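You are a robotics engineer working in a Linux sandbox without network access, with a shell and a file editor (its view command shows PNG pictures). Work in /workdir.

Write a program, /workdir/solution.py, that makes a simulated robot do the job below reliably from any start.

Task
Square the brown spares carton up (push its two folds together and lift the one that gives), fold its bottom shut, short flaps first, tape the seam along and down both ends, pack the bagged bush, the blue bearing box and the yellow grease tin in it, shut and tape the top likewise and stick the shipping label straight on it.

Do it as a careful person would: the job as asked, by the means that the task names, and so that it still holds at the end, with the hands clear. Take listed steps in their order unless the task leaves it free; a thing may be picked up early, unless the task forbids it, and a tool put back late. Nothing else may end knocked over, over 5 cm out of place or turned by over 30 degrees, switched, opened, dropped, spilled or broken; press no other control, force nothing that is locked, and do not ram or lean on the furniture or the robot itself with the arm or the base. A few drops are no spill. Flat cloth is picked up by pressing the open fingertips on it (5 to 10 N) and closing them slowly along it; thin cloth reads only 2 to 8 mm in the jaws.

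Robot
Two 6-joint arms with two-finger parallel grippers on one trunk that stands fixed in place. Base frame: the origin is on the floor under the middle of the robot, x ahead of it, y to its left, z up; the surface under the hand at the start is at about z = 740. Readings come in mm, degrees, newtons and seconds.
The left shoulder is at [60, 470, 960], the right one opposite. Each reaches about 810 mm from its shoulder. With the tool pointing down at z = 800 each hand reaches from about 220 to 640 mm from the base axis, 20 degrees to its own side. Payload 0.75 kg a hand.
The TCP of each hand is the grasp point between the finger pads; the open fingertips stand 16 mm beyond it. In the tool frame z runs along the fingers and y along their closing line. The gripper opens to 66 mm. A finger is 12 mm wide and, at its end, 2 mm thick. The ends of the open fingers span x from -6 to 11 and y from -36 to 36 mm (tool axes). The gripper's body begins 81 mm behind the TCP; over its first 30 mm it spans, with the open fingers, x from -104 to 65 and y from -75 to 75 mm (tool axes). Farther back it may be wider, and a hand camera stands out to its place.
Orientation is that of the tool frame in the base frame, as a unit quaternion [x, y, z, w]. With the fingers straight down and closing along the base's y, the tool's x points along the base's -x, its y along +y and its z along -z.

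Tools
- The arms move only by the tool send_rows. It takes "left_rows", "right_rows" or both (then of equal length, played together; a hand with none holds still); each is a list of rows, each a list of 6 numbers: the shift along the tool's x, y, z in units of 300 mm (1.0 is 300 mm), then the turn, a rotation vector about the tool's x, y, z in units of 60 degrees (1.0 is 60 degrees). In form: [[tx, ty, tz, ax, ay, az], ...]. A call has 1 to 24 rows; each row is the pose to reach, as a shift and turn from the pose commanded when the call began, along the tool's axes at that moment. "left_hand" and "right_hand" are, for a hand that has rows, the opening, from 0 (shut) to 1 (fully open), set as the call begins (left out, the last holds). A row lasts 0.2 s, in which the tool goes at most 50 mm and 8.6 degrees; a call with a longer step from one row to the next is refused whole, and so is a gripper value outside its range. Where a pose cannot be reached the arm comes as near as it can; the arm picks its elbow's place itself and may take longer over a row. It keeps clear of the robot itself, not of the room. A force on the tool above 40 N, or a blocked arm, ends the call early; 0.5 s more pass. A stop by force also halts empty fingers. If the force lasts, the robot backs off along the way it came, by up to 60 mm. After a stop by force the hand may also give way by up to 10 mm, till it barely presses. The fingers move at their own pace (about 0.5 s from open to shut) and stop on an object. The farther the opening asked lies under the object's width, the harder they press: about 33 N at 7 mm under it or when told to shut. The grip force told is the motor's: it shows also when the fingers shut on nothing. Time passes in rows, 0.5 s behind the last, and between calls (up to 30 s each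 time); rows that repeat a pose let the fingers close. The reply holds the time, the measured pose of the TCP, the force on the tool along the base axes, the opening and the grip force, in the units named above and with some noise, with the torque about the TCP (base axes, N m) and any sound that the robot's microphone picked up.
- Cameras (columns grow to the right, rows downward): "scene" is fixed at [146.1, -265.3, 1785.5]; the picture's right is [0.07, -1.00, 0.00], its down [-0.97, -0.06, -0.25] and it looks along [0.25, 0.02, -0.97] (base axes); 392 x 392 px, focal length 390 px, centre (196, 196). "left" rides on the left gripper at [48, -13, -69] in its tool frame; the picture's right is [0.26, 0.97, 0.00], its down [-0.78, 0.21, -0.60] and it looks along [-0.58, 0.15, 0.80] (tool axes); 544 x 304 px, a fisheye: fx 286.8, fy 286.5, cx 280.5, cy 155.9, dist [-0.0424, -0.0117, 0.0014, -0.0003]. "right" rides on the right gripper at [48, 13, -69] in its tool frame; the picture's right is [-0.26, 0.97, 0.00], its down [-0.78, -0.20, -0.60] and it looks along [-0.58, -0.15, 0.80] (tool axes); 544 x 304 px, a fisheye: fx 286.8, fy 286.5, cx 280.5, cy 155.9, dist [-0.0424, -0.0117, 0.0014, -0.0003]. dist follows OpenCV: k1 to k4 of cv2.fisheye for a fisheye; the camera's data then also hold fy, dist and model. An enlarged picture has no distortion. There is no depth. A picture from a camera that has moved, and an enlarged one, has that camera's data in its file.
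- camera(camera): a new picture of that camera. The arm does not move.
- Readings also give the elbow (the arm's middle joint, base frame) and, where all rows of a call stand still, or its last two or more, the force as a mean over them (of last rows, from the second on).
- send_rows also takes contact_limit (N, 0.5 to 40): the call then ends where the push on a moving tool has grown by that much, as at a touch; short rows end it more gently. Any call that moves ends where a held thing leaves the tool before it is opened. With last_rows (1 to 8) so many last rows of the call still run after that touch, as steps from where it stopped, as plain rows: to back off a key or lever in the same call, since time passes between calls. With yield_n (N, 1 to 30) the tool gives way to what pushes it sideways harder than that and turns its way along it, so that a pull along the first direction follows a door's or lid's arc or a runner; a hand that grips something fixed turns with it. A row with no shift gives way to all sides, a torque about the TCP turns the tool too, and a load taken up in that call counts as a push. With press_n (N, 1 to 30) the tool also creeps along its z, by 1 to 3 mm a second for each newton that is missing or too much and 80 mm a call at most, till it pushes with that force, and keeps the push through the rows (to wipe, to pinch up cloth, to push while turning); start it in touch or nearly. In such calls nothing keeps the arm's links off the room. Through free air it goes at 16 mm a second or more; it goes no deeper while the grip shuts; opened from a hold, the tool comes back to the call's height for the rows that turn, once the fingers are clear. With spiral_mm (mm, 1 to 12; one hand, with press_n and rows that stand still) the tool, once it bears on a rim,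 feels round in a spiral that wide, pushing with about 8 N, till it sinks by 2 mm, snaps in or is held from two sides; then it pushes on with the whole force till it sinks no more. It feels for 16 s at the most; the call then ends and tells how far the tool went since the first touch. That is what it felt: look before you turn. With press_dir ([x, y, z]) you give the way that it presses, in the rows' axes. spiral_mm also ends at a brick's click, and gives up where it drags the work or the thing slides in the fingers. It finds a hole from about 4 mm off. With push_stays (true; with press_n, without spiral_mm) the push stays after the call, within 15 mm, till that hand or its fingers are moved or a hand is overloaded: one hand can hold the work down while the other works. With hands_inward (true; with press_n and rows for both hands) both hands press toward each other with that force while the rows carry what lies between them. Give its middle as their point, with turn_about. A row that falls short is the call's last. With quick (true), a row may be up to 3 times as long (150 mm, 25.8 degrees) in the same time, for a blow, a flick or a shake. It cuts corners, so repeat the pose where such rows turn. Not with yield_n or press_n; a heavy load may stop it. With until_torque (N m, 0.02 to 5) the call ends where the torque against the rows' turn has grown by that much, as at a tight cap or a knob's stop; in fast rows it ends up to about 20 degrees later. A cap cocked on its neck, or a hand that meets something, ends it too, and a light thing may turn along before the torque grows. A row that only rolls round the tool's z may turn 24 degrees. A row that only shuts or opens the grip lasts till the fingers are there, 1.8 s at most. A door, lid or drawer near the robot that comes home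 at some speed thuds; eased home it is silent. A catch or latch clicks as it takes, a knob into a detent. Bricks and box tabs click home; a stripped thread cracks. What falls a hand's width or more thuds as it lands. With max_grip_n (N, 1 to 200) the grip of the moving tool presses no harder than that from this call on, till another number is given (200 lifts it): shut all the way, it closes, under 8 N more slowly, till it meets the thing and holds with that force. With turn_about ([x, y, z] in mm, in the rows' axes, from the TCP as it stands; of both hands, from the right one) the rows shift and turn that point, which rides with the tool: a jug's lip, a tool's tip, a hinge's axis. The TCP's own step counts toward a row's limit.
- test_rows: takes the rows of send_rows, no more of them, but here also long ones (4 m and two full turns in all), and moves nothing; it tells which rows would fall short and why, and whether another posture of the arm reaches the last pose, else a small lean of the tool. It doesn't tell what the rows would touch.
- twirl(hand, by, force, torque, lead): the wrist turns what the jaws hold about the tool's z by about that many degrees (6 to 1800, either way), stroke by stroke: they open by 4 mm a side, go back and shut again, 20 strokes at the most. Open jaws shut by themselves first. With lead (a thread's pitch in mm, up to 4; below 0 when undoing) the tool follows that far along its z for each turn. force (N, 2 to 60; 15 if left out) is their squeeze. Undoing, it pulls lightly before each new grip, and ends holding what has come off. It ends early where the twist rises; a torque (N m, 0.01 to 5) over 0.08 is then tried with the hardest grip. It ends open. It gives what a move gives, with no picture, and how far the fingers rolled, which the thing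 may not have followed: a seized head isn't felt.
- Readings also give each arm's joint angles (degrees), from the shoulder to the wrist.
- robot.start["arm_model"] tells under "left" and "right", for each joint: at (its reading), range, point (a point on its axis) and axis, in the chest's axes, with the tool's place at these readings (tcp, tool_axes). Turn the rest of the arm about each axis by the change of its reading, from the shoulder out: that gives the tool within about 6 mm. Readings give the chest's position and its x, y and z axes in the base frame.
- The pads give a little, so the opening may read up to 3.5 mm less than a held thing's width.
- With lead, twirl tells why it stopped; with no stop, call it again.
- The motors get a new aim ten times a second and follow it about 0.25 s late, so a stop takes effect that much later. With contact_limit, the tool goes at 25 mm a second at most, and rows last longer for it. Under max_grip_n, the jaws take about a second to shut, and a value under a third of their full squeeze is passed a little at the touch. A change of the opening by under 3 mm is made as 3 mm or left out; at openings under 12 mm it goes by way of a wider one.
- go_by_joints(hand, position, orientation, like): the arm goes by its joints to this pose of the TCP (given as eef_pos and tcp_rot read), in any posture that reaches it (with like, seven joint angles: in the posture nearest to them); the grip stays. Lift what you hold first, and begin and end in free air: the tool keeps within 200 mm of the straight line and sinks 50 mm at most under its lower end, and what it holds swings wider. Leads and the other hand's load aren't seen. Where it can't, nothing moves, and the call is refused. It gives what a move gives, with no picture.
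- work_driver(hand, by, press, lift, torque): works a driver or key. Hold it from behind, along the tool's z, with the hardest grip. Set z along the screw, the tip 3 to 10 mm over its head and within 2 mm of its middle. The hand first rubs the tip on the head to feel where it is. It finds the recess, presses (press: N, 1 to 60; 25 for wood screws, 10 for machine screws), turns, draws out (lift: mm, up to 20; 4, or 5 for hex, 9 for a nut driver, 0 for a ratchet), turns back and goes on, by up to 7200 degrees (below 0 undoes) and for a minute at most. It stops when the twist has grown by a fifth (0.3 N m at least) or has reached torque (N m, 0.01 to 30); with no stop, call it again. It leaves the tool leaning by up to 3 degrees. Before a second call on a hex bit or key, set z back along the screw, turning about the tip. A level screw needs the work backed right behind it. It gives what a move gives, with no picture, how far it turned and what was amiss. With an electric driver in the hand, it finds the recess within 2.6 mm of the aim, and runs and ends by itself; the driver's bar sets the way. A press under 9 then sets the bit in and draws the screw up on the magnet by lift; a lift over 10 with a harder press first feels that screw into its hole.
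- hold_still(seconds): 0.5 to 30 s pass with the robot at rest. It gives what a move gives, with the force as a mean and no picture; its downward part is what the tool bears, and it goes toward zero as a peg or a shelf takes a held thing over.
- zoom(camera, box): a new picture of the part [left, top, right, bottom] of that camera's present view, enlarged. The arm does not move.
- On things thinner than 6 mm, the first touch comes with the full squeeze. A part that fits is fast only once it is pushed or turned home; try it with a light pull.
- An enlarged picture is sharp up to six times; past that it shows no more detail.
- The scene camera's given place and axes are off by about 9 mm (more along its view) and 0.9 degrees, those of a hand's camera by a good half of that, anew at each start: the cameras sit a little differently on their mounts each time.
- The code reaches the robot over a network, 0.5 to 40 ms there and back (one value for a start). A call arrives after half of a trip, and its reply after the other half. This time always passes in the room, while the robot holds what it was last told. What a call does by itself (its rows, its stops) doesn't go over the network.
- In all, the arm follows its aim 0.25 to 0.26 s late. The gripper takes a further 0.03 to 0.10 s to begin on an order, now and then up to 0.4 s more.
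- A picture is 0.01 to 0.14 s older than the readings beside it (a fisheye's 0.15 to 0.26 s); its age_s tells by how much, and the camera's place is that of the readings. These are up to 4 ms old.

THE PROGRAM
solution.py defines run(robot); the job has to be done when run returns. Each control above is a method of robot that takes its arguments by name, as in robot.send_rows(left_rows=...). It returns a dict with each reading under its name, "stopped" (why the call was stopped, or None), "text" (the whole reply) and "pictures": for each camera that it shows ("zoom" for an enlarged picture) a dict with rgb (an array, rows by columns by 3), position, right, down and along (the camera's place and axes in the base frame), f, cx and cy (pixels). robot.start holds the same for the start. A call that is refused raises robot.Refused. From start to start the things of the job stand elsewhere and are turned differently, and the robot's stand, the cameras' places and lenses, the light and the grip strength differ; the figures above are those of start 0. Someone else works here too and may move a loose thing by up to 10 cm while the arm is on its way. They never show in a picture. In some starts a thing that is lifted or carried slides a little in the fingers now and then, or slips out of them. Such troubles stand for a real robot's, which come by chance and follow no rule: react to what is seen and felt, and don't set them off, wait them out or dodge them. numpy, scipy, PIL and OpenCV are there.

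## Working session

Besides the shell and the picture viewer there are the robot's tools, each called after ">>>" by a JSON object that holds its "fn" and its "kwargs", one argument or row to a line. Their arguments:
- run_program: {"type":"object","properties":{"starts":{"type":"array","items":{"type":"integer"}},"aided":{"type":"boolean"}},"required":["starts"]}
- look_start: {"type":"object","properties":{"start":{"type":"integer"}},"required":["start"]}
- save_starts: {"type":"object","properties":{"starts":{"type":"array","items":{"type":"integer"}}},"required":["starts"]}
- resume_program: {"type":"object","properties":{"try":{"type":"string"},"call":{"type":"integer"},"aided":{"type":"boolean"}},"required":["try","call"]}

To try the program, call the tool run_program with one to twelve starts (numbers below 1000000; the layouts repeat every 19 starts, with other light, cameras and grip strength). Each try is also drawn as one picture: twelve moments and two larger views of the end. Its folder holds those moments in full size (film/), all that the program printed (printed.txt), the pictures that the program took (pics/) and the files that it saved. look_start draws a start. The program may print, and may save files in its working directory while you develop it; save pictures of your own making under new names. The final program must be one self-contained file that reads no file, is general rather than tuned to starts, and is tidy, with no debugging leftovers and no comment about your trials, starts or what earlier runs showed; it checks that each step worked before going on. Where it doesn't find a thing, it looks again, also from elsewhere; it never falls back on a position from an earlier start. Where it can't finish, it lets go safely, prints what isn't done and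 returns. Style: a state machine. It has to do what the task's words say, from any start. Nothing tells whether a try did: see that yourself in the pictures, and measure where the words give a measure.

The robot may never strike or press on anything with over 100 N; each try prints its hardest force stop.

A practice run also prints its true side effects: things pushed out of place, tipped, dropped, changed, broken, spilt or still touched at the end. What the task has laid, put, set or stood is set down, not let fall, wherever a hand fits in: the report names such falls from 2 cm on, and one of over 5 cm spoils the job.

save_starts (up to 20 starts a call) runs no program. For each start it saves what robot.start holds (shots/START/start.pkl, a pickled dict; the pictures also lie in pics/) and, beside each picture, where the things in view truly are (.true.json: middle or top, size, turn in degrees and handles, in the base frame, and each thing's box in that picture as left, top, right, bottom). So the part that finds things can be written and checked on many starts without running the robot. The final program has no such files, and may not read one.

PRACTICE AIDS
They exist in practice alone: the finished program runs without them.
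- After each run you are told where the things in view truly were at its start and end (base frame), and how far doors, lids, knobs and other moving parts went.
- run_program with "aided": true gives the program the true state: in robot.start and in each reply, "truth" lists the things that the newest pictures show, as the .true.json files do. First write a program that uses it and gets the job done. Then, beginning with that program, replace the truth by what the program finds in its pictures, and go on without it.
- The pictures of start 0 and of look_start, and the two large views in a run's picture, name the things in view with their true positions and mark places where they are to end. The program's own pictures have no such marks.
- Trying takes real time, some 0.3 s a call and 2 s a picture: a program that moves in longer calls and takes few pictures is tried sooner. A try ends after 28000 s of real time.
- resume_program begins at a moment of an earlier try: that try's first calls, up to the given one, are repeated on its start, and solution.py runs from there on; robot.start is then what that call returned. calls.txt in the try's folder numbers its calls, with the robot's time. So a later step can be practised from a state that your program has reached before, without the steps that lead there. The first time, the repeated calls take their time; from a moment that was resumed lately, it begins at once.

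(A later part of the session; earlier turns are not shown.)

```bash
cd /workdir; cat dev/p3_see.py dev/p4_cal.py
```

```text
# ---------------------------------------------------------------- pictures

LENS = {hand: facing(V(47.8, 12.8 * s, -69.4), V(-0.578, -0.153 * s, 0.802), V(-0.775, -0.206 * s, -0.597))
        for hand, s in SIGN.items()}


def remount(on_tool, mount):
    return shift(*(on_tool[:3, 3] + mount[:3])) @ turn(*mount[3:]) @ shift(*-on_tool[:3, 3]) @ on_tool


def opened(mask, size=3):
    return cv2.morphologyEx(mask.astype(np.uint8), cv2.MORPH_OPEN, np.ones((size, size), np.uint8)) > 0


def grown(mask, size):
    return cv2.dilate(mask.astype(np.uint8), np.ones((size, size), np.uint8)) > 0


def crossings(score, where, most):
    """Some of the sub-pixel places at which the score changes its sign."""
    found = []
    for axis in (0, 1):
        after = np.roll(score, -1, axis)
        hit = where & (score * after < 0)
        hit[-1, :] = hit[:, -1] = False
        y, x = np.nonzero(hit)
        t = score[hit] / (score[hit] - after[hit])
        found.append(np.c_[x + t * axis, y + t * (1 - axis)] + 0.5)
    return np.random.default_rng(0).permutation(np.vstack(found))[:most]


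def tint(rgb):
    """Factors for red, green and blue that make the green mat in this picture grey."""
    image = cv2.blur(rgb.astype(np.float32), (3, 3)).reshape(-1, 3) + 2
    red, _, blue = np.log(image / image[:, 1:2]).T
    mat = (red < -0.17) & (red > -0.55) & (blue < -0.05) & (blue > -0.45) & (image[:, 1] > 45)
    return np.exp(-V(np.median(red[mat]), 0, np.median(blue[mat]))) if mat.sum() > 500 else V(1.38, 1, 1.23)


# least and most red, least and most blue (as logs of their ratio to green), least brightness; all against the mat
COLOURS = {'mat': (-0.16, 0.13, -0.2, 0.16, 0.25), 'card': (0.4, 0.78, -0.4, 0.0, 0.3), 'tape': (0.56, 0.98, -1.9, -0.4, 0.25),
           'red': (1.0, 3, -0.4, 0.5, 0.1), 'yellow': (0.2, 0.56, -4, -0.35, 1.0), 'blue': (-1.5, 0.2, 0.42, 2, 0.2),
           'pale': (0.16, 0.45, 0.04, 0.33, 0.8), 'white': (0.16, 0.45, 0.0, 0.33, 1.2)}


class View:
    """A picture with its camera."""

    def __init__(self, data, balance=1.0):
        self.rgb, self.balance = data['rgb'], balance
        self.pose = shift(*data['position'])
        self.pose[:3, :3] = Rotation.from_matrix(np.column_stack([data[k] for k in ('right', 'down', 'along')])).as_matrix()
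        self.f = V(data['f'], data.get('fy', data['f']))
        self.centre = V(data['cx'], data['cy'])
        self.dist = data.get('dist')

    def bend(self, angle):
        return 1 + sum(k * angle ** (2 * i + 2) for i, k in enumerate(self.dist))

    def project(self, points):
        p = apply(inv(self.pose), points)
        r = norm(p[..., :2], axis=-1, keepdims=True) + 1e-9
        angle = np.minimum(np.arctan2(r, p[..., 2:]), 1.4)
        return self.centre + self.f * p[..., :2] / r * (np.tan(angle) if self.dist is None else angle * self.bend(angle))

    def rays(self, pixels):
        """Unit directions of pixels in the camera's own axes."""
        xy = (np.asarray(pixels, float) - self.centre) / self.f
        r = norm(xy, axis=-1, keepdims=True) + 1e-9
        angle = np.arctan(r)
        if self.dist is not None:
            for _ in range(9):
                angle = r / self.bend(np.minimum(angle, 1.4))
        return np.concatenate([xy / r * np.sin(angle), np.cos(angle)], -1)

    @cached_property
    def image(self):
        return (cv2.GaussianBlur(self.rgb.astype(np.float32), (0, 0), 0.7) + 2) * self.balance

    @cached_property
    def masks(self):
        level = self.image[..., 1]
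        red, blue = np.log(self.image[..., 0] / level), np.log(self.image[..., 2] / level)
        hues = {name: (red > c[0]) & (red < c[1]) & (blue > c[2]) & (blue < c[3]) for name, c in COLOURS.items()}
        table = (hues['mat'] | hues['card']) & (level > 30)
        usual = np.median(level[table]) if table.mean() > 0.03 else 110
        masks = {name: hue & (level > COLOURS[name][4] * usual) for name, hue in hues.items()}
        return dict(masks, bright=(level > 0.6 * usual) & ~masks['mat'] & ~masks['card'])

    def mask(self, *colours):
        return np.any([self.masks[name] for name in colours], axis=0)

    def at(self, points, *colours):
        """How much the picture has these colours where the points appear; without colours, whether they appear."""
        u = (self.project(points) - 0.5).reshape(-1, 2)
        mask = self.mask(*colours) if colours else self.rgb.max(2) > 3
        return ndimage.map_coordinates(mask.astype(np.float32), u.T[::-1], order=1).reshape(np.shape(points)[:-1])

    def outline(self, colours, ground=(), most=300):
        """Rays to the places where these colours meet those of the ground, or any other."""
        thing = opened(self.mask(*colours))
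        ground = opened(self.mask(*ground)) if ground else ~ndimage.binary_fill_holes(thing)
        thing, ground = (cv2.GaussianBlur(mask.astype(np.float32), (0, 0), 1.5) for mask in (thing, ground))
        return self.rays(crossings(thing - ground, (thing > 0.08) & (ground > 0.08), most))

    def card_outline(self, most=400):
        """Rays to the places where card meets the mat."""
        near = grown(opened(self.mask('card')), 7) & grown(opened(self.mask('mat')), 7)
        return self.rays(crossings(self.image[..., 0] - 1.33 * self.image[..., 1], near, most))

    def misses(self, rays, pose, quads):
        """Pixels by which each ray misses the outline of the quads at this pose."""
        return outside(rays, apply(inv(self.pose) @ pose, quads)) * self.f[0]


def grid(frame, length, width, step):
    """Points in rows and columns on the frame's xy plane."""
    x, y = np.mgrid[-length / 2:length / 2 + 1e-6:step, -width / 2:width / 2 + 1e-6:step]
    return apply(frame, np.dstack([x, y, 0 * x]))


def patches(mask):
    """The mask's connected parts, the largest first."""
    labels, count = ndimage.label(mask)
    return [labels == i + 1 for i in np.argsort(-np.bincount(labels.ravel())[1:])[:8]]


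def rectangle(points):
    """Middle, size and turn (within 45 degrees) of the least rectangle round points in a plane."""
    middle, size, yaw = cv2.minAreaRect(points[:, :2].astype(np.float32))
    return V(*middle), V(*size)[::1 if abs(wrap(yaw, 180)) <= 45 else -1], wrap(yaw, 90)


def outside(rays, quads):
    """Angle by which each ray from the origin misses the union of the quads; below 0 inside."""
    normals = np.cross(quads, np.roll(quads, -1, 1))
    normals /= norm(normals, axis=2, keepdims=True) + 1e-12
    middle = quads.mean(1)
    middle /= norm(middle, axis=1, keepdims=True)
    normals *= -np.sign(np.einsum('qed,qd->qe', normals, middle))[..., None]
    by_edges = (rays @ normals.reshape(-1, 3).T).reshape(len(rays), len(quads), 4).max(2)
    spread = np.arccos(np.einsum('qed,qd->qe', quads / norm(quads, axis=2, keepdims=True), middle).min(1).clip(-1, 1))
    return np.maximum(by_edges, np.arccos((rays @ middle.T).clip(-1, 1)) - spread).min(1)


def slopes(function, x, step=1e-3):
    value = function(x)
    return value, np.column_stack([(function(x + d) - value) / step for d in step * np.eye(len(x))])


def robust_fit(misses, spread, widest=16.0):
    """Parameters of about this spread that make most misses (px) vanish; their covariance; the share that fits."""
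    x, spread = np.zeros(len(spread)), np.asarray(spread, float)
    for scale in np.geomspace(widest, 0.5, 6):
        for _ in range(6):
            e, J = slopes(lambda v: misses(v * spread), x)
            weight = 60 / max(len(e), 1) / (scale ** 2 + e ** 2)
            H = J.T @ (J * weight[:, None]) + np.eye(len(x))
            change = np.linalg.solve(H, J.T @ (weight * e) + x)
            x = x - change
            if np.abs(J @ change).max(initial=0) < 0.15 * scale:
                break
    return x * spread, inv(H) * np.outer(spread, spread), np.sum(np.abs(e) < 1.2) / max(len(e), 1)


# ---------------------------------------------------------------- the carton's shape

LENGTH, WIDTH, CARD, FLAP = 240.0, 170.0, 3.7, 86.0
HALF_HEIGHT = (46.8, 50.8)  # of the short and of the long walls


def panels(angle=90.0, top=(0, 0, 0, 0), bottom=(0, 0, 0, 0)):
    """Both faces of all walls and flaps: x runs along the seam, z to the top; sides left, back, right, front."""
    across = WIDTH * V(-cos(angle), sin(angle), 0)
    corners = [X * LENGTH / 2 * i + across / 2 * j for i, j in ((1, -1), (1, 1), (-1, 1), (-1, -1))]
    quads = []
    for side in range(4):
        a, b = corners[side], corners[(side + 1) % 4]
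        along = unit(b - a)
        out, up = V(along[1], -along[0], 0), Z * HALF_HEIGHT[side % 2]
        for face in (0, CARD):
            quads.append(np.array([a - up, b - up, b + up, a + up]) + out * face)
            for end, fold in ((1, top[side]), (-1, bottom[side])):
                hinge = end * up + out * CARD / 2 + (out * cos(fold) + end * Z * sin(fold)) * (face - CARD / 2)
                p, q, reach = a + 3 * along + hinge, b - 3 * along + hinge, FLAP * (end * Z * cos(fold) - out * sin(fold))
                quads.append([p, q, q + reach, p + reach])
    return np.array(quads)


def lying(x, y, yaw, angle):
    """Pose of the carton that lies on its front wall, whose middle is at x, y; yaw is the way to its top."""
    return shift(x, y, TABLE + CARD) @ turn(z=yaw) @ facing((0, 0, 0), X, Z) @ shift(*V(-cos(angle), sin(angle), 0) * WIDTH / 2)



def box_faces(low, high):
    """The six faces of a box between two corners."""
    corners = V(*itertools.product(*zip(low, high)))
    return corners[[[0, 1, 3, 2], [4, 5, 7, 6], [0, 1, 5, 4], [2, 3, 7, 6], [0, 2, 6, 4], [1, 3, 7, 5]]]


def drum_faces(radius, low, high):
    """Faces that cover an upright cylinder: overlapping strips across its ends, and its sides."""
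    strips = [apply(turn(z=a), box_faces((-radius, -radius * 0.134, low), (radius, radius * 0.134, high))[[0, 1, 4, 5]])
              for a in range(0, 180, 15)]
    return np.vstack(strips)

# ---------------------------------------------------------------- calibration on the flat carton

FLAT = 2.0  # the flat carton's corner angle
FINGER = V([8, 33, 16], [-2, 33, 16], [-13, 33, -24], [18, 50, -24])  # outline of an open finger's end


def flat_carton(view):
    """Where the flat carton lies in a picture from above: x, y and yaw as in lying(); None if it is not seen."""
    points = grid(shift(400, -250, TABLE + 9), 700, 1200, 3)
    card = opened(view.at(points, 'card') > 0.5)
    parts = patches(grown(card, 5))
    if not parts or parts[0].sum() < 3000:
        return None
    middle, size, yaw = rectangle(points[card & parts[0]])
    hidden = (V(2 * (FLAP + HALF_HEIGHT[1]), LENGTH + WIDTH) - size) / 2
    rays, shape, fits = view.card_outline(), panels(FLAT), []
    for sides in itertools.product(*((1, -1) if h > 8 else (0,) for h in hidden)):
        guess = V(*middle + turn(z=yaw)[:2, :2] @ (hidden * sides + V(0, WIDTH / 2)), yaw)
        change, _, share = robust_fit(lambda v: view.misses(rays, lying(*guess + v, FLAT), shape), (10, 10, 3))
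        inner = grid(shift(*(guess + change)[:2], TABLE + 9) @ turn(z=yaw) @ shift(y=-WIDTH / 2), 250, 380, 10)
        fits.append((share - 3 * view.at(inner, 'mat').mean(), guess + change))
    score, place = max(fits, key=lambda fit: fit[0])
    return place if score > 0.4 else None


def camera_by_carton(view, carton):
    """The camera's pose that explains the flat carton's outline, and its covariance; None if none does."""
    rays, quads = view.card_outline(), apply(carton, panels(FLAT))
    change, cover, share = robust_fit(lambda v: outside(rays, apply(inv(view.pose @ small(v)), quads)) * view.f[0],
                                      (25, 25, 25, 4, 4, 4), 30)
    return (view.pose @ small(change), cover) if share > 0.65 and len(rays) > 150 else None


def fingertip_rays(views):
    """Rays to the middle of each open fingertip, from pictures that show them against changing things."""
    view = views[0]
    level = cv2.GaussianBlur(np.percentile([v.rgb.max(2) for v in views], 75, axis=0).astype(np.float32), (0, 0), 0.6)
    low, high = cv2.erode(level, np.ones((5, 5))), cv2.dilate(level, np.ones((5, 5)))
    rays = view.rays(crossings(level - (low + high) / 2, (high > 1.7 * low) & (high > low + 30), 9000))
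    found = []
    for side in (1, -1):
        quad = apply(inv(view.on_tool), FINGER * V(1, side, 1))
        change = np.zeros(3)
        for cone, widest in ((11, 12), (6, 2)):
            near = rays[rays @ unit(quad[:2].mean(0) + change) > cos(cone)]
            step, _, share = robust_fit(lambda v: outside(near, quad[None] + change + v) * view.f[0], (4, 4, 2), widest)
            change = change + step
        if share > 0.6:
            found.append((FINGER[:2].mean(0) * V(1, side, 1), unit(quad[:2].mean(0) + change)))
    return found


def adjust(rig, place, scene, sights, tips):
    """Fit the arms' errors, the cameras' mounts and the carton's place to all that was seen; returns that place."""
    arm_spread = [1.5, 1, 1, 4, 3, 3, 3, 3, 3, 0.35, 0.35, 0.35, 4, 4, 3]
    spread = V(*arm_spread, *arm_spread, 12, 12, 15, 1, 1, 1, 30, 30, 3)
    whiten = {}
    for hand in HANDS:
        for i, (view, _, cover) in enumerate(sights[hand]):
            play = slopes(lambda d: local(view.pose, forward(hand, view.joints + d) @ view.on_tool), np.zeros(6))[1]
            whiten[hand, i] = inv(np.linalg.cholesky(cover + 0.04 * play @ play.T + np.diag([1, 1, 1, .01, .01, .01])))
    seat = View(rig.scene_given).pose

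    def misses(v):
        x = v * spread
        moved = lying(*place + x[36:], FLAT) @ inv(lying(*place, FLAT))
        out = [v, np.linalg.solve(np.linalg.cholesky(scene[2]),
                                  local(moved @ scene[1], seat @ small(x[30:36]) @ inv(seat) @ scene[0]))]
        for hand, errors in zip(HANDS, x[:30].reshape(2, -1)):
            offset, mount, base = np.split(errors, [6, 12])
            for i, (view, seen, _) in enumerate(sights[hand]):
                lens = remount(view.on_tool, mount)
                expected = shift(*base) @ forward(hand, view.joints + offset) @ lens
                out.append(whiten[hand, i] @ local(moved @ seen, expected))
            out += [(unit(apply(inv(remount(LENS[hand], mount)), point)) - ray) / 0.005 for point, ray in tips[hand]]
        return np.concatenate(out)

    fit = least_squares(misses, np.zeros(len(spread)), loss='soft_l1', f_scale=2, ftol=1e-3)
    x = fit.x * spread
    for hand, errors in zip(HANDS, x[:30].reshape(2, -1)):
        rig.arm[hand].offset, rig.arm[hand].mount, rig.arm[hand].base = np.split(errors, [6, 12])
    rig.scene_mount = x[30:36]
    return place + x[36:], fit.cost


def viewpoints(arm, target, count=7):
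    """Poses in widely different postures from which the hand's camera sees the target."""
    chance, found = np.random.default_rng(0), []
    for _ in range(2000):
        lean, side, roll, distance = chance.uniform([0, 0, -130, 280], [65, 360, 130, 520])
        T = turn(lean * cos(side), lean * sin(side)) @ turn(z=roll) @ DOWN
        sight = T[:3, :3] @ unit(LENS[arm.hand][:3, 2] + V(0.25, 0, 0.1))
        T[:3, 3] = target - sight * distance - apply(T, LENS[arm.hand][:3, 3])
        q = arm.solve(T, room=8)
        if q is not None and sight[2] < -0.5 and q[4] > 15 and T[2, 3] > 910 and 250 < T[0, 3] < 500:
            wrist = links(arm.hand, q)[2][:3, 3]
            if wrist[2] > 1030 and wrist[0] > 200:
                found.append((q, T, distance))
    found = [c[:2] for c in sorted(found, key=lambda c: c[2])[:35]]
    chosen = found[:1]
    while 0 < len(chosen) < min(count, len(found)):
        chosen.append(max(found, key=lambda c: min(norm((c[0] - q) * V(2, 2, 2, 1, 1, 0.5)) for q, _ in chosen)))
    return [T for _, T in sorted(chosen, key=lambda c: c[0][5])]


PARK = {'left': shift(280, 470, 1050) @ DOWN, 'right': shift(170, -720, 1050) @ DOWN}


def calibrate(rig):
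    """Learn how the arms and cameras truly sit; returns the flat carton's place."""
    for arm in rig.arm.values():
        arm.offset, arm.mount, arm.base = np.zeros(6), np.zeros(6), np.zeros(3)
    rig.scene_mount = np.zeros(6)
    for hand in HANDS:
        rig.jump(hand, PARK[hand])
    place = flat_carton(rig.see('scene'))
    if place is None:
        raise Trouble('the flat carton is not in view')
    middle = lying(*place, FLAT)[:3, 3]
    view = rig.look(middle, 600)
    place = flat_carton(view)
    scene = place is not None and camera_by_carton(view, lying(*place, FLAT))
    if not scene:
        raise Trouble('the carton does not look flat')
    sights, tips = {}, {}
    for hand in HANDS:
        views = []
        for T in viewpoints(rig.arm[hand], middle):
            rig.jump(hand, T)
            rig.stay([hand], 1)
            views.append(rig.see(hand))
        rig.jump(hand, PARK[hand])
        fits = [camera_by_carton(v, lying(*place, FLAT)) for v in views]
        sights[hand] = [(v, *fit) for v, fit in zip(views, fits) if fit]
        if len(sights[hand]) < 5:
            raise Trouble(f'the {hand} camera did not make out the carton')
        tips[hand] = fingertip_rays(views)
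    again = outside(rig.look(middle, 600).card_outline(), apply(inv(scene[0]) @ lying(*place, FLAT), panels(FLAT)))
    if np.mean(np.abs(again) < 0.002) < 0.6:
        raise Trouble('the carton was moved')
    place, cost = adjust(rig, place, (view.pose, *scene), sights, tips)
    say('CAL', place, 'cost', round(cost), [(len(sights[h]), len(tips[h])) for h in HANDS], *[np.r_[a.offset, a.base, a.mount[:3]] for a in rig.arm.values()])  # DEV
    return place
```

```bash
cd /workdir; cat dev/p5_find.py dev/p6_plan.py
```

```text
# ---------------------------------------------------------------- finding things
# A stance is a pose on the table under the standing carton's middle: x across the seam, y along it to the left.
# The pose of a thing to pack lies under its middle, the label's in its middle with x away from the robot.
# The gun's lies in its roll's middle: x runs to the roller's end, z is up while it lies on the table.

BOX, TIN, BUSH = 'blue bearing box', 'yellow grease tin', 'bagged bush'
ITEMS = {BOX: (52, 22), TIN: (50, 30), BUSH: (42, 40)}  # width, height
LABEL, FEEDER_HEIGHT = V(114, 76), 75.0
GUN_LEVEL = TABLE + 29
GUN_HUB, GUN_ROLL = drum_faces(35.8, 23.4, 24.2), drum_faces(53.1, -24, 24.6)
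GUN_RED = np.vstack([GUN_HUB, box_faces((-189, -37.5, -14), (-61.3, -16.5, 13.5))])  # hub and handle
ROOM = shift(450, -250, 0), 760, 1400  # where the table may be: middle, length, width


def level(x, y, z=TABLE, yaw=0.0):
    return shift(x, y, z) @ turn(z=yaw)


def heading(T):
    return bearing(T[:2, 0])


def share_in(values, inner, outer, step):
    """For each place of a grid, the mean of the values in a ring round it."""
    reach = int(outer / step)
    distance = np.hypot(*np.mgrid[-reach:reach + 1, -reach:reach + 1]) * step
    ring = (distance >= inner) & (distance <= outer)
    return cv2.filter2D(values, -1, ring / ring.sum(), borderType=cv2.BORDER_CONSTANT)


def find_table(views):
    """The table's outline, from the mat that these pictures show."""
    points = grid(shift(z=TABLE) @ ROOM[0], *ROOM[1:], 8)
    mat = opened(np.any([view.at(points, 'mat') > 0.5 for view in views], axis=0))
    mat &= patches(grown(mat, 7))[0]
    return cv2.convexHull(points[mat][:, :2].astype(np.float32))[:, 0].astype(float)


def inside(outline, points):
    """How far each point lies inside a convex outline."""
    along = np.roll(outline, -1, 0) - outline
    inward = np.c_[-along[:, 1], along[:, 0]] / norm(along, axis=1, keepdims=True)
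    return (np.asarray(points)[..., :2] @ inward.T - (outline * inward).sum(1)).min(-1)


def find_leaflet(view, label):
    """The foot of the white leaflet behind the carton, as points from right to left."""
    points = grid(level(700, -300), 440, 800, 5)
    white = opened(view.at(points, 'white', 'pale') > 0.5, 5) & (norm(view.project(points) - view.project(label[:3, 3]), axis=2) > 36)
    large = np.any([part for part in patches(white) if part.sum() > 500] + [white & False], axis=0)
    strips = [points[large & (np.abs(points[..., 1] - y) < 30)] for y in range(-660, 60, 60)]
    return [V(strip[:, 0].min(), y) for strip, y in zip(strips, range(-660, 60, 60)) if len(strip)]


def spot_item(view, name, points, allowed=True, ground='mat'):
    """The place in a grid (3 mm apart) that looks most like the thing; None if none does."""
    def share(inner, outer, *colours):
        return share_in(view.at(points, *colours), inner, outer, 3)

    radius = ITEMS[name][0] / 2
    ring = radius + 9, radius + 20
    if name == BUSH:
        like = (share(0, radius, 'pale') > 0.3) & (share(0, 45, 'blue', 'yellow') < 0.02) & (share(*ring, 'pale') < 0.2)
    else:
        like = share(0, radius, 'blue' if name == BOX else 'yellow') > 0.15
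    score = share(0, radius, 'bright', 'blue') * (like & allowed & (share(*ring, ground) > (0.5 if name == BUSH else 0.25)))
    best = points.reshape(-1, 3)[score.argmax()]
    near = (score > score.max() - 0.1) & (norm(points - best, axis=2) < radius)
    return points[near].mean(0) if score.max() > 0.45 else None


def find_item(view, name, table, near=None):
    width, height = ITEMS[name]
    area = (shift(z=TABLE) @ ROOM[0], *ROOM[1:]) if near is None else (level(*near[:2, 3]), 330, 330)
    points = grid(shift(z=height / 2) @ area[0], *area[1:], 3)
    spot = spot_item(view, name, points, inside(table, points) > 15)
    if spot is None:
        return None
    half, rays = width / 2, view.outline(['bright', 'blue'], ['mat'], 3000)
    towards = apply(inv(view.pose), spot)
    rays = rays[norm(np.cross(rays, towards), axis=1) < half + 22][:150]
    shape = box_faces((-half, -half, 0), (half, half, height)) if name == BOX else drum_faces(half, 0, height)
    if len(rays) < 20:
        return level(*spot[:2])
    fits = []
    for yaw in (0, 30, 60) if name == BOX else (0,):
        change, _, share = robust_fit(lambda v: view.misses(rays, level(*spot[:2] + v[:2], TABLE, yaw + v[2]), shape) - v[3],
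                                      (6, 6, 20 if name == BOX else 0.01, 1))
        fits.append((share, level(*spot[:2] + change[:2], TABLE, yaw + change[2])))
    share, pose = max(fits, key=lambda fit: fit[0])
    return pose if share > 0.35 else level(*spot[:2])


def find_gun(view, table):
    points = grid(shift(z=GUN_LEVEL + 25) @ ROOM[0], *ROOM[1:], 4)
    score = share_in(view.at(points, 'red'), 0, 34, 4) * (inside(table, points) > 0)
    score *= share_in(view.at(points, 'tape', 'yellow', 'card'), 39, 51, 4) > 0.25
    if score.max() < 0.5:
        return None
    hub = points.reshape(-1, 3)[score.argmax(), :2]
    handle = grid(shift(-120, -27, 5), 110, 16, 4)
    share, yaw = max((view.at(apply(level(*hub, GUN_LEVEL, yaw), handle), 'red').mean(), yaw) for yaw in range(-180, 180, 3))
    if share < 0.4:
        return None
    rays = view.outline(['red'], ['mat', 'tape', 'yellow'], 200)
    change, _, share = robust_fit(lambda v: view.misses(rays, level(*hub + v[:2], GUN_LEVEL, yaw + v[2]), GUN_RED) - v[3], (8, 8, 5, 0.7))
    return level(*hub + change[:2], GUN_LEVEL, yaw + change[2]) if share > 0.4 else None


def gun_in_hand(view, tool, grip):
    """The hand's pose on the gun, from the hub and the roll that its camera shows; None if they are not near."""
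    parts = []
    for rays, shape in ((view.outline(['red'], most=3000), GUN_HUB), (view.outline(['tape', 'card'], ['mat', 'pale'], 3000), GUN_ROLL)):
        parts.append((rays[np.abs(view.misses(rays, tool @ inv(grip), shape)) < 50][:100], shape))
    if len(parts[0][0]) < 50:
        return None
    change, _, share = robust_fit(lambda v: np.concatenate([view.misses(rays, tool @ small(v) @ inv(grip), shape) for rays, shape in parts]),
                                  (4, 1.5, 3, 1, 8, 1.5), 30)
    return grip @ inv(small(change)) if share > 0.4 else None


def find_label(view, frame, length, width):
    """The label, where it lies in the xy plane of the frame."""
    for step in (3, 1):
        points = grid(np.eye(4), length, width, step)
        white = ndimage.binary_fill_holes(opened(grown(view.at(apply(frame, points), 'white') > 0.4, 3), 1))
        found = [rectangle(points[part]) for part in patches(opened(white, 24 // step))]
        found = [(middle, yaw + 90 * (size[0] < size[1])) for middle, size, yaw in found
                 if np.abs(np.sort(size)[::-1] - 2 * step - LABEL).max() < 6 + 3 * step]
        if not found:
            return None
        frame, length, width = frame @ level(*found[0][0], 0, wrap(found[0][1], 180)), 160, 120
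    return frame


def find_tube(view, place, angles):
    """x, y, yaw and corner angle of the carton that lies near this place; None if it is not seen."""
    rays, fits = view.card_outline(), []
    for angle in angles:
        guess = V(*place[:3], angle)
        change, _, share = robust_fit(lambda v: view.misses(rays, lying(*guess + v), panels(angle + v[3])), (25, 25, 6, 15), 30)
        fits.append((share, guess + change))
    share, found = max(fits, key=lambda fit: fit[0])
    return found if share > 0.55 and len(rays) > 100 else None


def find_stance(view, guess, top, folds):
    """The stance of the carton that stands near the guess with its upper flaps at about these folds, or None."""
    lower = (0 if top > 150 else 90,) * 4
    rays, loose = view.card_outline(), np.where(np.less(folds, 45), 6, 0.01)

    def fit(start):
        def misses(v):
            body = start @ level(*v[:2], top - CARD - HALF_HEIGHT[1], 90 + v[2])
            return view.misses(rays, body, panels(90 + v[3], folds + v[4:], lower))
        change, _, share = robust_fit(misses, (25, 25, 10, 3, *loose), 30)
        return share, start @ level(*change[:2], 0, change[2])

    if len(rays) < 100:
        return None
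    share, stance = fit(guess)
    if share < 0.7:
        share, stance = max([(share, stance)] + [fit(guess @ level(70 * cos(a), 70 * sin(a), 0, yaw))
                                                 for a in range(0, 360, 60) for yaw in (-15, 15)], key=lambda entry: entry[0])
    say('   STANCE', stance[:2, 3], round(heading(stance), 1), 'share %.2f' % share, len(rays))  # DEV
    return stance if share > 0.5 else None

# ---------------------------------------------------------------- keeping clear of things

HULL = V([0, 60, -96, 17], [0, -60, -96, 17], [0, 28, -97, 23], [0, -28, -97, 23], [0, 0, -135, 32], [0, 0, -168, 33], [0, 0, -200, 38],
         [-70, 0, -135, 24], [-40, 0, -135, 20], [48, 0, -75, 20],
         *[(-92, y, z, 13) for y in (10, -10) for z in (-117, -153)])  # the hand as balls: x, y, z, radius


def block(pose, *size):
    """An obstacle: a box about this pose."""
    return inv(pose), V(*size) / 2


FIXED = [block(shift(400, 0, TABLE - 500), 3000, 3000, 1000), block(shift(-72, 0, 800), 500, 1300, 64)]


def gaps(balls, blocks):
    """Distance from the nearest of the balls to each block."""
    out = []
    for frame, half in blocks:
        p = np.abs(apply(frame, balls[:, :3])) - half
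        out.append((norm(np.maximum(p, 0), axis=1) + np.minimum(p.max(1), 0) - balls[:, 3]).min())
    return np.array(out)


def hand_hull(tool, opening=66, tips=True):
    fingers = [(2, side * (opening / 2 + radius * 0.6), z, radius) for side in (1, -1)
               for z, radius in ((8, 6), (-10, 9), (-32, 14), (-58, 19))[2 - 2 * tips:]]
    balls = np.vstack([HULL, fingers])
    balls[:, :3] = apply(tool, balls[:, :3])
    return balls


def hull(arm, q, opening=66, tips=False):
    """Balls that fill the forearm and the hand at these joint readings."""
    _, elbow, fore, _, tool = links(arm.hand, q + arm.offset)
    forearm = np.c_[np.linspace(elbow[:3, 3], fore[:3, 3], 6), np.full(6, 38)]
    load = np.c_[apply(tool, arm.load[:, :3]), arm.load[:, 3]][:len(arm.load) * tips]
    return np.vstack([hand_hull(tool, opening, tips), forearm, load]) + np.r_[arm.base, 0]


def apart(some, others):
    return (norm(some[:, None, :3] - others[:, :3], axis=2) - some[:, None, 3] - others[:, 3]).min()


def dense(way, step=35, swing=10):
    out = [way[0]]
    for A, B in zip(way, way[1:]):
        leg = local(A, B)
        count = int(max(norm(leg[:3]) / step, norm(leg[3:]) / swing)) + 1
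        out += [A @ small(leg * j / count) for j in range(1, count + 1)]
    return out


def rate(arm, way, blocks, opening=66, start=None):
    """How awkward the way is in the arm's best posture for it, and the joints at its start."""
    way, best = dense(way), (np.inf, None)
    for first in [q - arm.offset for q in inverse(arm.hand, shift(*-arm.base) @ way[0])] if start is None else [start]:
        path = [first]
        for T in way:
            path.append(arm.solve(T, path[-1], 4))
            if path[-1] is None:
                break
        else:
            path = np.array(path[1:])
            room = gaps(np.vstack([hull(arm, q, opening) for q in path]), FIXED + blocks).min()
            jolt = np.abs(np.diff(path, axis=0)).max(initial=0)
            cost = (2 * jolt + 2 * max(0, 25 - np.abs(path[:, 4]).min()) + max(0, 20 - min(map(margin, path)))
                    + 2 * max(0, 32 - path[:, 2].min()) + 0.05 * np.abs(path[:, 3:]).mean(0).sum() + 4 * max(0, 20 - room))
            if room > 0 and jolt < 45 and cost < best[0]:
                best = cost, path[0]
    return best


def choose(arm, make, options, blocks=(), opening=66):
    """The option whose way make(*option) is least awkward; its cost; the joints at the way's start."""
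    (cost, q), option = min(((rate(arm, make(*option), list(blocks), opening), option) for option in options),
                            key=lambda entry: entry[0][0])
    if q is None:
        raise Trouble(f'the {arm.hand} arm finds no clear way to do it')
    say('CHOSE', arm.hand, V(*option), round(cost), q.round())  # DEV
    return option, cost, q


def choose_both(rig, make, options, blocks, openings):
    """The least awkward ways make(hand, *option) on which the hands keep apart; the joints at their starts."""
    rated = {}
    for hand in HANDS:
        ways = [make(hand, *option) for option in options[hand]]
        rated[hand] = [(*rate(rig.arm[hand], way, list(blocks), openings[hand]), way, option)
                       for way, option in zip(ways, options[hand])]
    best = np.inf, None
    for pair in itertools.product(*([entry for entry in rated[hand] if entry[1] is not None] for hand in HANDS)):
        left, right = pair[0][2], pair[1][2]
        room = min(apart(hand_hull(left[min(i, len(left) - 1)], openings['left']), hand_hull(right[min(i, len(right) - 1)], openings['right']))
                   for i in range(max(len(left), len(right))))
        cost = pair[0][0] + pair[1][0] + 3 * max(0, 20 - room)
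        if room > 3 and cost < best[0]:
            best = cost, pair, room
    if best[1] is None:
        raise Trouble('the arms find no clear way to do it')
    say('CHOSE', *[(V(*e[3]), round(e[0]), e[1].round()) for e in best[1]], 'room', round(best[2]))  # DEV
    return ({hand: entry[i] for hand, entry in zip(HANDS, best[1])} for i in (2, 1))


def travel(rig, hand, T, q, blocks):
    """Go through free air to the pose T with the joints q, by way of higher places where needed."""
    arm = rig.arm[hand]
    other = hull(rig.arm[HANDS[hand == 'left']], rig.arm[HANDS[hand == 'left']].read, tips=True)
    blocks = FIXED + list(blocks)

    def room(a, b):
        balls = np.vstack([hull(arm, a + (b - a) * t, rig.width(hand), True)
                           for t in np.linspace(0, 1, int(np.abs(b - a).max() / 8) + 3)[1:-1]])
        return min(gaps(balls, blocks).min(), apart(balls, other))

    def raised(p, by):
        return V(p[0], max(p[1] - by, -60), *p[2:])

    here, park = arm.goal, arm.solve(PARK[hand], V(0, 0, 90, 0, 90, 0))
    routes = [[q]] + [[raised(p, by), q] for by in (15, 30) for p in (here, q)]
    routes += [[raised(here, by), raised(q, by), q] for by in (15, 30, 45)] + [[park, q], [raised(here, 30), park, raised(q, 30), q]]
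    best = None
    for route in routes:
        least = min(room(a, b) for a, b in zip([here] + route, route))
        if best is None or least > best[0] + 3:
            best = least, route
        if least > 20:
            break
    if best[0] < 0:
        raise Trouble(f'the {hand} arm finds no clear way there')
    for p in best[1]:
        rig.jump(hand, shift(*arm.base) @ forward(hand, p + arm.offset), p)
```

```bash
cd /workdir; cat dev/p7_act.py dev/p8_pack.py
```

```text
# ---------------------------------------------------------------- handling the carton
# A stance is a pose on the table under the carton's middle: x across the seam, y along it to the left.

SIDE = {'left': 1, 'right': -1}
END = LENGTH / 2 + CARD  # from the middle to an end wall's outer face
NO_PUSH = np.zeros(3)


def tips_at(point, along, closing):
    """The pose whose fingertips have their middle at the point."""
    return facing(point, along, closing) @ shift(-3, 0, -16)


def carton_block(stance, height, depth=WIDTH + 2 * CARD):
    return block(stance @ shift(z=height / 2), depth, 2 * END, height)


def turn_carton(rig, start, end, extents, angle, spot, blocks):
    """Squeeze the carton by its end walls, turn it about its length and set it down.

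    The right hand's two fingertips turn it; the left hand's shut fingers roll along as its bearing.
    start and end are level poses at its body's middle; extents are its least and greatest x and z from there."""
    corners = V(*[(x, 0, z) for x in extents[:2] for z in extents[2:]])
    shares = np.linspace(0, 1, int(abs(angle) / 15) + 1)
    swing = local(start, end)[5]
    frames = []
    for t in shares:
        T = turn(z=bearing(start[:2, 0]) + swing * t) @ turn(y=angle * t)
        T[:2, 3] = start[:2, 3] * (1 - t) + end[:2, 3] * t
        T[2, 3] = TABLE + 20 + 10 * sin(180 * t) - apply(T, corners)[:, 2].min()
        frames.append(T)
    frames = [start] + frames + [end @ turn(y=angle)]
    shares = np.r_[0, shares, 1]

    def whole(hand, way):
        before, after = (shift(*frames[i][:3, 1] * SIDE[hand] * 25) @ way[i] for i in (0, -1))
        return [shift(z=70) @ before, before] + way + [after, shift(z=70) @ after]

    def bearing_way(lean, aside, roll):
        hand = turn(z=bearing(start[:2, 0]) + swing / 2 + aside) @ facing((0, 0, -2), V(0, -cos(lean), -sin(lean)), X)
        return whole('left', [shift(*apply(T, V(spot[0], END + 3 * sin(lean), spot[1]))) @ hand @ turn(z=roll - angle * t) @ shift(-3, 0, -16)
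                              for T, t in zip(frames, shares)])

    def turning_way(roll, first, last, flip):
        leans = first + (last - first) * shares
        return whole('right', [T @ tips_at(V(spot[0], -END - 5 * abs(sin(lean)), spot[1]),
                                           Y * cos(lean) - V(sin(roll), 0, cos(roll)) * sin(lean), flip * V(cos(roll), 0, -sin(roll)))
                               for T, lean in zip(frames, leans)])

    if abs(angle) > 135:
        turnings = [(roll, first, -last, flip) for roll in (0, -15, 15) for first, last in ((15, 25), (25, 30)) for flip in (1, -1)]
    else:
        turnings = [(roll * np.sign(angle), lean, lean, flip) for roll in (-30, -45, -60) for lean in (15, 23, 30) for flip in (1, -1)]
    bearings = [(lean, aside, roll) for lean in (22, 30) for aside in (0, -15) for roll in range(0, 360, 45)]
    openings = {'left': 0, 'right': 50}
    carton = block(start @ shift((extents[0] + extents[1]) / 2, 0, (extents[2] + extents[3]) / 2),
                   extents[1] - extents[0], 2 * END, extents[3] - extents[2])
    ways, joints = {}, {}
    for hand, make, options in (('left', bearing_way, bearings), ('right', turning_way, turnings)):
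        option, _, joints[hand] = choose(rig.arm[hand], make, options, blocks, openings[hand])
        ways[hand] = make(*option)
    for hand in HANDS:
        travel(rig, hand, ways[hand][0], joints[hand], blocks + [carton])

    def squeeze(T, force):
        return {hand: -SIDE[hand] * force * T[:3, 1] for hand in HANDS}

    rig.move({hand: ways[hand][1] for hand in HANDS}, grip=openings)
    rig.move({hand: ways[hand][2] for hand in HANDS}, step=8)
    rig.stay(HANDS, 4, push=squeeze(start, 14))
    show(rig, 'squeeze')  # DEV
    rig.move({hand: ways[hand][3:-3] for hand in HANDS}, step=16, swing=4.5, push=squeeze(end, 14))
    show(rig, 'turned'); pic(rig, 't'); walls(rig); say('   want', apply(frames[-2], V([0, 121.85, 0], [0, -121.85, 0])).ravel())  # DEV
    rig.move({hand: shift(z=-2) @ ways[hand][-3] for hand in HANDS}, step=6)
    rig.stay(HANDS, 2, push=squeeze(end, 0))
    rig.move({hand: ways[hand][-2:] for hand in HANDS}, step=20)


def short_flap(hand, hinge, fold, radius):
    """A point on a short flap's outer face, and the way into that face."""
    s = SIDE[hand]
    normal = V(0, s * cos(fold), sin(fold))
    return V(0, s * (LENGTH / 2 - radius * sin(fold)), hinge + radius * cos(fold)) + CARD * normal, -normal


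def fold_short_flaps(rig, stance, hinge, blocks):
    """Lay both short flaps over at once, so that their pushes cancel."""
    folds, ways = (-15, 10, 30, 50, 70, 90), {}
    for hand in HANDS:
        def make(lean, flip):
            s, way = SIDE[hand], []
            for fold in folds:
                point = short_flap(hand, hinge, fold, 70 - fold / 20)[0] + Y * s * 5 * cos(fold) + Z * 5 * sin(lean) * sin(fold)
                way.append(stance @ tips_at(point, V(0, -s * sin(lean), -cos(lean)), flip * s * X))
            return [shift(z=50) @ way[0]] + way + way[-2:1:-1] + [shift(*stance[:3, 1] * s * 30 + Z * 70) @ way[2]]

        option, _, q = choose(rig.arm[hand], make, [(lean, 1) for lean in (30, 40)] + [(lean, -1) for lean in (15, 25, 35)], blocks, 30)
        ways[hand] = make(*option)
        travel(rig, hand, ways[hand][0], q, blocks + [carton_block(stance, hinge + 90)])

    def push(fold, force):
        return {hand: force * stance[:3, :3] @ short_flap(hand, hinge, fold, 0)[1] for hand in HANDS}

    rig.move({hand: ways[hand][1] for hand in HANDS}, grip=dict.fromkeys(HANDS, 30))
    rig.move({hand: ways[hand][2] for hand in HANDS}, step=12, push=push(10, 3))
    rig.move({hand: ways[hand][3:7] for hand in HANDS}, step=13, push=push(90, 4.5))
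    show(rig, 'shorts')  # DEV
    rig.move({hand: ways[hand][7:] for hand in HANDS}, step=30, push=push(0, 0))


def crease_short_flap(rig, stance, hinge, side, blocks):
    """Pinch a short flap against its wall with the right hand, so that it springs back only to level."""
    s = SIDE[side]

    def pose(inner, opening, flip):
        return stance @ tips_at(V(0, inner[1] + s * (opening / 2 + 1), inner[2]), -Z, flip * Y)

    def make(flip):
        points = [short_flap(side, hinge, fold, 54)[0] for fold in (35, 50, 70, 90)]
        way = [pose(point + Z * (35 if i == 0 else 0), 66, flip) for i, point in enumerate(points)]
        way += [pose(V(0, s * (END + gap - opening - 1), hinge - depth), opening, flip)
                for opening, gap, depth in ((66, 4, 15), (48, 3, 26), (30, 1, 28), (11, 0, 28))]
        return way + [way[-2], shift(z=140) @ way[-2]]

    option, _, q = choose(rig.arm['right'], make, [(1,), (-1,)], blocks)
    way = make(*option)
    travel(rig, 'right', way[0], q, blocks + [carton_block(stance, hinge + 40)] + upright_flaps(stance, hinge + 4))
    rig.grip({'right': 66}, 2)
    rig.move({'right': way[1:5]}, step=10, push={'right': -5 * Z})
    show(rig, 'down', ['right'])  # DEV
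    for T, opening, force in zip(way[5:8], (48, 30, 0), (5, 2, 0)):
        rig.move({'right': T}, step=6, grip={'right': opening}, push={'right': -force * Z})
        show(rig, 'pinch', ['right'])  # DEV
    rig.move({'right': way[8:]}, step=20, grip={'right': 40})


def upright_flaps(stance, hinge):
    return [block(stance @ shift(side * (WIDTH + CARD) / 2, 0, hinge + FLAP / 2), CARD, LENGTH - 6, FLAP) for side in (1, -1)]


def long_flap(side, hinge, fold, radius):
    """A point on a long flap's outer face, and the way into that face."""
    normal = V(side * cos(fold), 0, sin(fold))
    return V(side * (WIDTH / 2 - radius * sin(fold)), 0, hinge + radius * cos(fold)) + CARD * normal, -normal


def fold_long_flaps(rig, stance, hinge, blocks):
    """Lay both long flaps over at once; the left hand ends holding both down."""
    openings = dict.fromkeys(HANDS, 0)

    def make(hand, lean, flip):
        s = SIDE[hand]
        points = [long_flap(s, hinge, fold, radius)[0] + V(s * out, 30 - s * 20, 3 * sin(fold)) for fold, radius, out in
                  ((-12, 78, 8), (10, 70, 8), (30, 62, 4), (50, 62, 2), (70, 63, 1), (90, 64, 0))]
        points.insert(0, points[0] + V(0, s * 20, 55))
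        if hand == 'left':
            points += points[5:2:-1] + [V(x, y, hinge + CARD + z) for x, y, z in ((50, 70, 95), (14, 85, 80), (14, 85, 30), (0, 85, 3))]
        return [stance @ tips_at(point, V(0, -s * sin(lean), -cos(lean)), flip * s * X) for point in points]

    options = {'left': [(48, 1), (55, 1)], 'right': [(48, 1), (55, 1)]}
    ways, joints = choose_both(rig, make, options, blocks, openings)
    for hand in HANDS:
        travel(rig, hand, ways[hand][0], joints[hand], blocks + [carton_block(stance, hinge + FLAP)])

    def push(fold, force):
        return {hand: force * stance[:3, :3] @ long_flap(SIDE[hand], hinge, fold, 0)[1] - 5 * cos(fold) * Z for hand in HANDS}

    rig.move({hand: ways[hand][1] for hand in HANDS}, grip=openings)
    rig.move({hand: ways[hand][2] for hand in HANDS}, step=12, push=push(10, 5))
    rig.move({hand: ways[hand][3:5] for hand in HANDS}, step=12, push=push(50, 7))
    rig.move({hand: ways[hand][5:7] for hand in HANDS}, step=12, push=push(90, 8))
    show(rig, 'longs')  # DEV
    rig.move({'left': ways['left'][7:12]}, step=25, push={'left': NO_PUSH})
    rig.move({'left': ways['left'][11:12] * 2 + ways['left'][12:]}, step=12, grip={'left': 66})
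    rig.stay(['left'], 3, push={'left': -10 * Z})
    rig.move({'right': shift(*stance[:3, :3] @ V(-50, -50, 80)) @ rig.aim('right')}, push={'right': NO_PUSH})
    show(rig, 'hold')  # DEV


# ---------------------------------------------------------------- the tape gun
# Its frame lies in the roll's middle: x runs to the roller's end, z is up while it lies on the table.

ROLLER, ROLLER_RADIUS, GUN_WEIGHT = V(104, -60, 0), 12.0, 5.0
GUN = V([0, 0, 0, 60], [95, -50, 0, 35], [-170, -27, 0, 25])  # the gun as balls


def gun_grip(tilt, flip):
    return shift(-72, -27, -11) @ turn(y=-tilt) @ DOWN @ turn(z=flip)


def gun_at(y, z, lean, x=0.0):
    """The gun on its roller in a stance's frame, ready to roll to the left."""
    return shift(x, y, z) @ turn(x=-lean) @ facing((0, 0, 0), -X, -Y) @ shift(*-ROLLER)


def gun_push(gun, grip, force):
    """What the hand exerts to bear the gun and to press its roller with this force."""
    hand = (gun @ grip)[:3, 3]
    torque = np.cross(apply(gun, ROLLER) - hand, force) + np.cross(apply(gun, V(-12, -10, 0)) - hand, GUN_WEIGHT * Z)
    return np.r_[force + GUN_WEIGHT * Z, torque / 1000]


def stroke(top):
    """The roller's way: y, z, the gun's lean."""
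    off = END + ROLLER_RADIUS
    return [(-off - 50, top + 25, 5), (-off - 30, top - 55, 5), (-off, top - 55, 5), (-off, top + 12, 8), (-60, top + 12, 20),
            (20, top + 12, 20), (off, top + 12, 60), (off, top - 60, 60), (off, top - 60, 25), (off + 35, top - 50, 40)]


def take_gun(rig, gun, stance, top, blocks):
    """Pick the gun up in the grip that suits the stroke and bring it to the stroke's start; returns that grip."""
    arm, rated = rig.arm['right'], []
    for grip in [gun_grip(tilt, flip) for tilt in (35, 45) for flip in (180,)]:
        way = [shift(z=150) @ gun @ grip, gun @ grip @ shift(z=-60), gun @ grip]
        first, q = rate(arm, way, blocks, 45)
        second, p = rate(arm, [stance @ gun_at(*point) @ grip for point in stroke(top)], blocks, 22)
        rated.append((first / 2 + second, grip, way, q, p))
    cost, grip, way, q, p = min(rated, key=lambda entry: entry[0])
    if cost == np.inf:
        raise Trouble('no grip on the tape gun suits the stroke')
    say('GUN', [round(min(r[0], 999)) for r in rated], q.round(), p.round())  # DEV
    travel(rig, 'right', way[0], q, blocks + [carton_block(stance, top)])
    rig.move({'right': way[1]}, grip={'right': 48})
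    rig.move({'right': way[2]}, step=10, push={'right': -2 * Z})
    show(rig, 'at', ['right'])  # DEV
    rig.grip({'right': 0}, 6)
    rig.move({'right': shift(z=30) @ way[2]}, step=8, push={'right': gun_push(gun, grip, NO_PUSH)})
    inhand(rig, grip)  # DEV
    start = stance @ gun_at(*stroke(top)[0])
    lifted = shift(z=150) @ way[2]
    upright = facing(V(400, -500, 1100), -Z, lifted[:3, 1])
    swing = (bearing((start @ grip)[:3, 1]) - bearing(upright[:3, 1])) % 360
    rig.move({'right': [lifted, upright]}, step=25, swing=5)
    inhand(rig, grip)  # DEV
    turns = [shift(*upright[:3, 3]) @ turn(z=swing * t) @ shift(*-upright[:3, 3]) @ upright for t in (1 / 3, 2 / 3, 1)]
    rig.move({'right': turns}, swing=6, push={'right': gun_push(turns[-1] @ inv(grip), grip, NO_PUSH)})
    inhand(rig, grip)  # DEV
    rig.move({'right': start @ grip}, step=25, swing=5, push={'right': gun_push(start, grip, NO_PUSH)})
    inhand(rig, grip)  # DEV
    return grip


def corner_hold(stance, top, lift=0.0):
    """The left hand on the far flap's corner, out of the gun's way."""
    head = V(sin(40), cos(40), 0)
    return stance @ tips_at(V(58, 85, top + 3 + lift), -head * sin(58) - Z * cos(58), V(head[1], -head[0], 0))


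class Stroke:
    """The gun's roller, led over a carton by its y, its height over the top and the gun's lean."""

    def __init__(self, rig, stance, top, grip):
        self.rig, self.stance, self.top, self.grip = rig, stance, top, grip

    def go(self, points, force=(0, 0), step=4):
        guns = [self.stance @ gun_at(y, self.top + z, lean) for y, z, lean in points]
        push = gun_push(guns[-1], self.grip, self.stance[:3, :3] @ V(0, *force))
        self.rig.move({'right': [gun @ self.grip for gun in guns]}, step=step, swing=5, push={'right': push})
        say('#', self.rig.robot.n, V(*points[-1]), V(*force), 'roller', self.roller(), 'w', self.rig.width('right'), 'L', apply(inv(self.stance), self.rig.pose('left')[:3, 3]).round())  # DEV

    def roller(self):
        return apply(inv(self.stance) @ self.rig.pose('right') @ inv(self.grip), ROLLER) - self.top * Z

    def felt(self, side):
        """The roller's push on an end wall, from the twist in the wrist."""
        tool = self.rig.pose('right')
        free, pressing = (gun_push(tool @ inv(self.grip), self.grip, -side * force * self.stance[:3, 1])[3:] @ tool[:3, 2]
                          for force in (0, 1))
        return (-V(*self.rig.reading['right_torque']) @ tool[:3, 2] - free) / (pressing - free)

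    def on_wall(self, side, y, heights, lean, push):
        """Roll along an end wall, just hard enough for the tape to stick; returns the push that took."""
        for z in heights:
            for _ in range(4):
                self.go([(y, z, lean)] * 2, (-side * push, 0))
                lack = 5.2 - self.felt(side)
                say('      felt %.1f' % (5.2 - lack))  # DEV
                push = np.clip(push + np.clip(1.2 * lack, -2, 2.5), 2, 15)
                if lack < 0.5:
                    break
        return push


# ---------------------------------------------------------------- the things to pack
# A thing's pose lies under its middle.

ITEMS = {'blue bearing box': (52, 22), 'yellow grease tin': (50, 30), 'bagged bush': (42, 40)}  # width, height
BERTHS = {'blue bearing box': (28, 0), 'yellow grease tin': (-27, -30), 'bagged bush': (-27, 26)}  # clear of the short flaps' sweep


def item_block(name, pose):
    width, height = ITEMS[name]
    return block(pose @ shift(z=height / 2), width, width, height)


def open_carton(stance, height):
    """The walls with their upright flaps, as obstacles."""
    middle = stance @ shift(z=height / 2)
    return [block(middle @ shift(*side * V(x, y)), *size, height) for side in (1, -1)
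            for x, y, size in (((WIDTH + CARD) / 2, 0, (CARD, LENGTH)), (0, (LENGTH + CARD) / 2, (WIDTH, CARD)))]


def item_grip(name, heading, lean):
    height = ITEMS[name][1]
    tips = height / 3
    return turn(z=heading) @ shift(z=(height + tips) / 2) @ turn(y=-lean) @ DOWN @ shift(-3, 0, (height - tips) / 2 - 16)


def plan_carry(arm, name, source, target, depth, blocks):
    """The least awkward ways down to a thing and down to its new place, and the joints at their starts."""
    square = name == 'blue bearing box'
    best = np.inf, None
    for lean in (18, 23, 28) if depth else (0, 15, 30):
        picks = [source @ item_grip(name, heading, lean) for heading in range(0, 360, 90 if square else 45)]
        picks = [[shift(z=90) @ T, T] for T in picks]
        puts = [target @ item_grip(name, heading, lean) for heading in range(0, 360, 15 if depth else 45)]
        puts = [[shift(z=depth + 60) @ T, T] for T in puts]
        pick, put = (min(((*rate(arm, way, blocks), way) for way in ways), key=lambda entry: entry[0]) for ways in (picks, puts))
        if pick[0] + put[0] < best[0]:
            best = pick[0] + put[0], (pick[1:], put[1:])
    say('CARRY', arm.hand, name, round(min(best[0], 999)), *[w[0].round() for w in best[1] or []])  # DEV
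    return best
```

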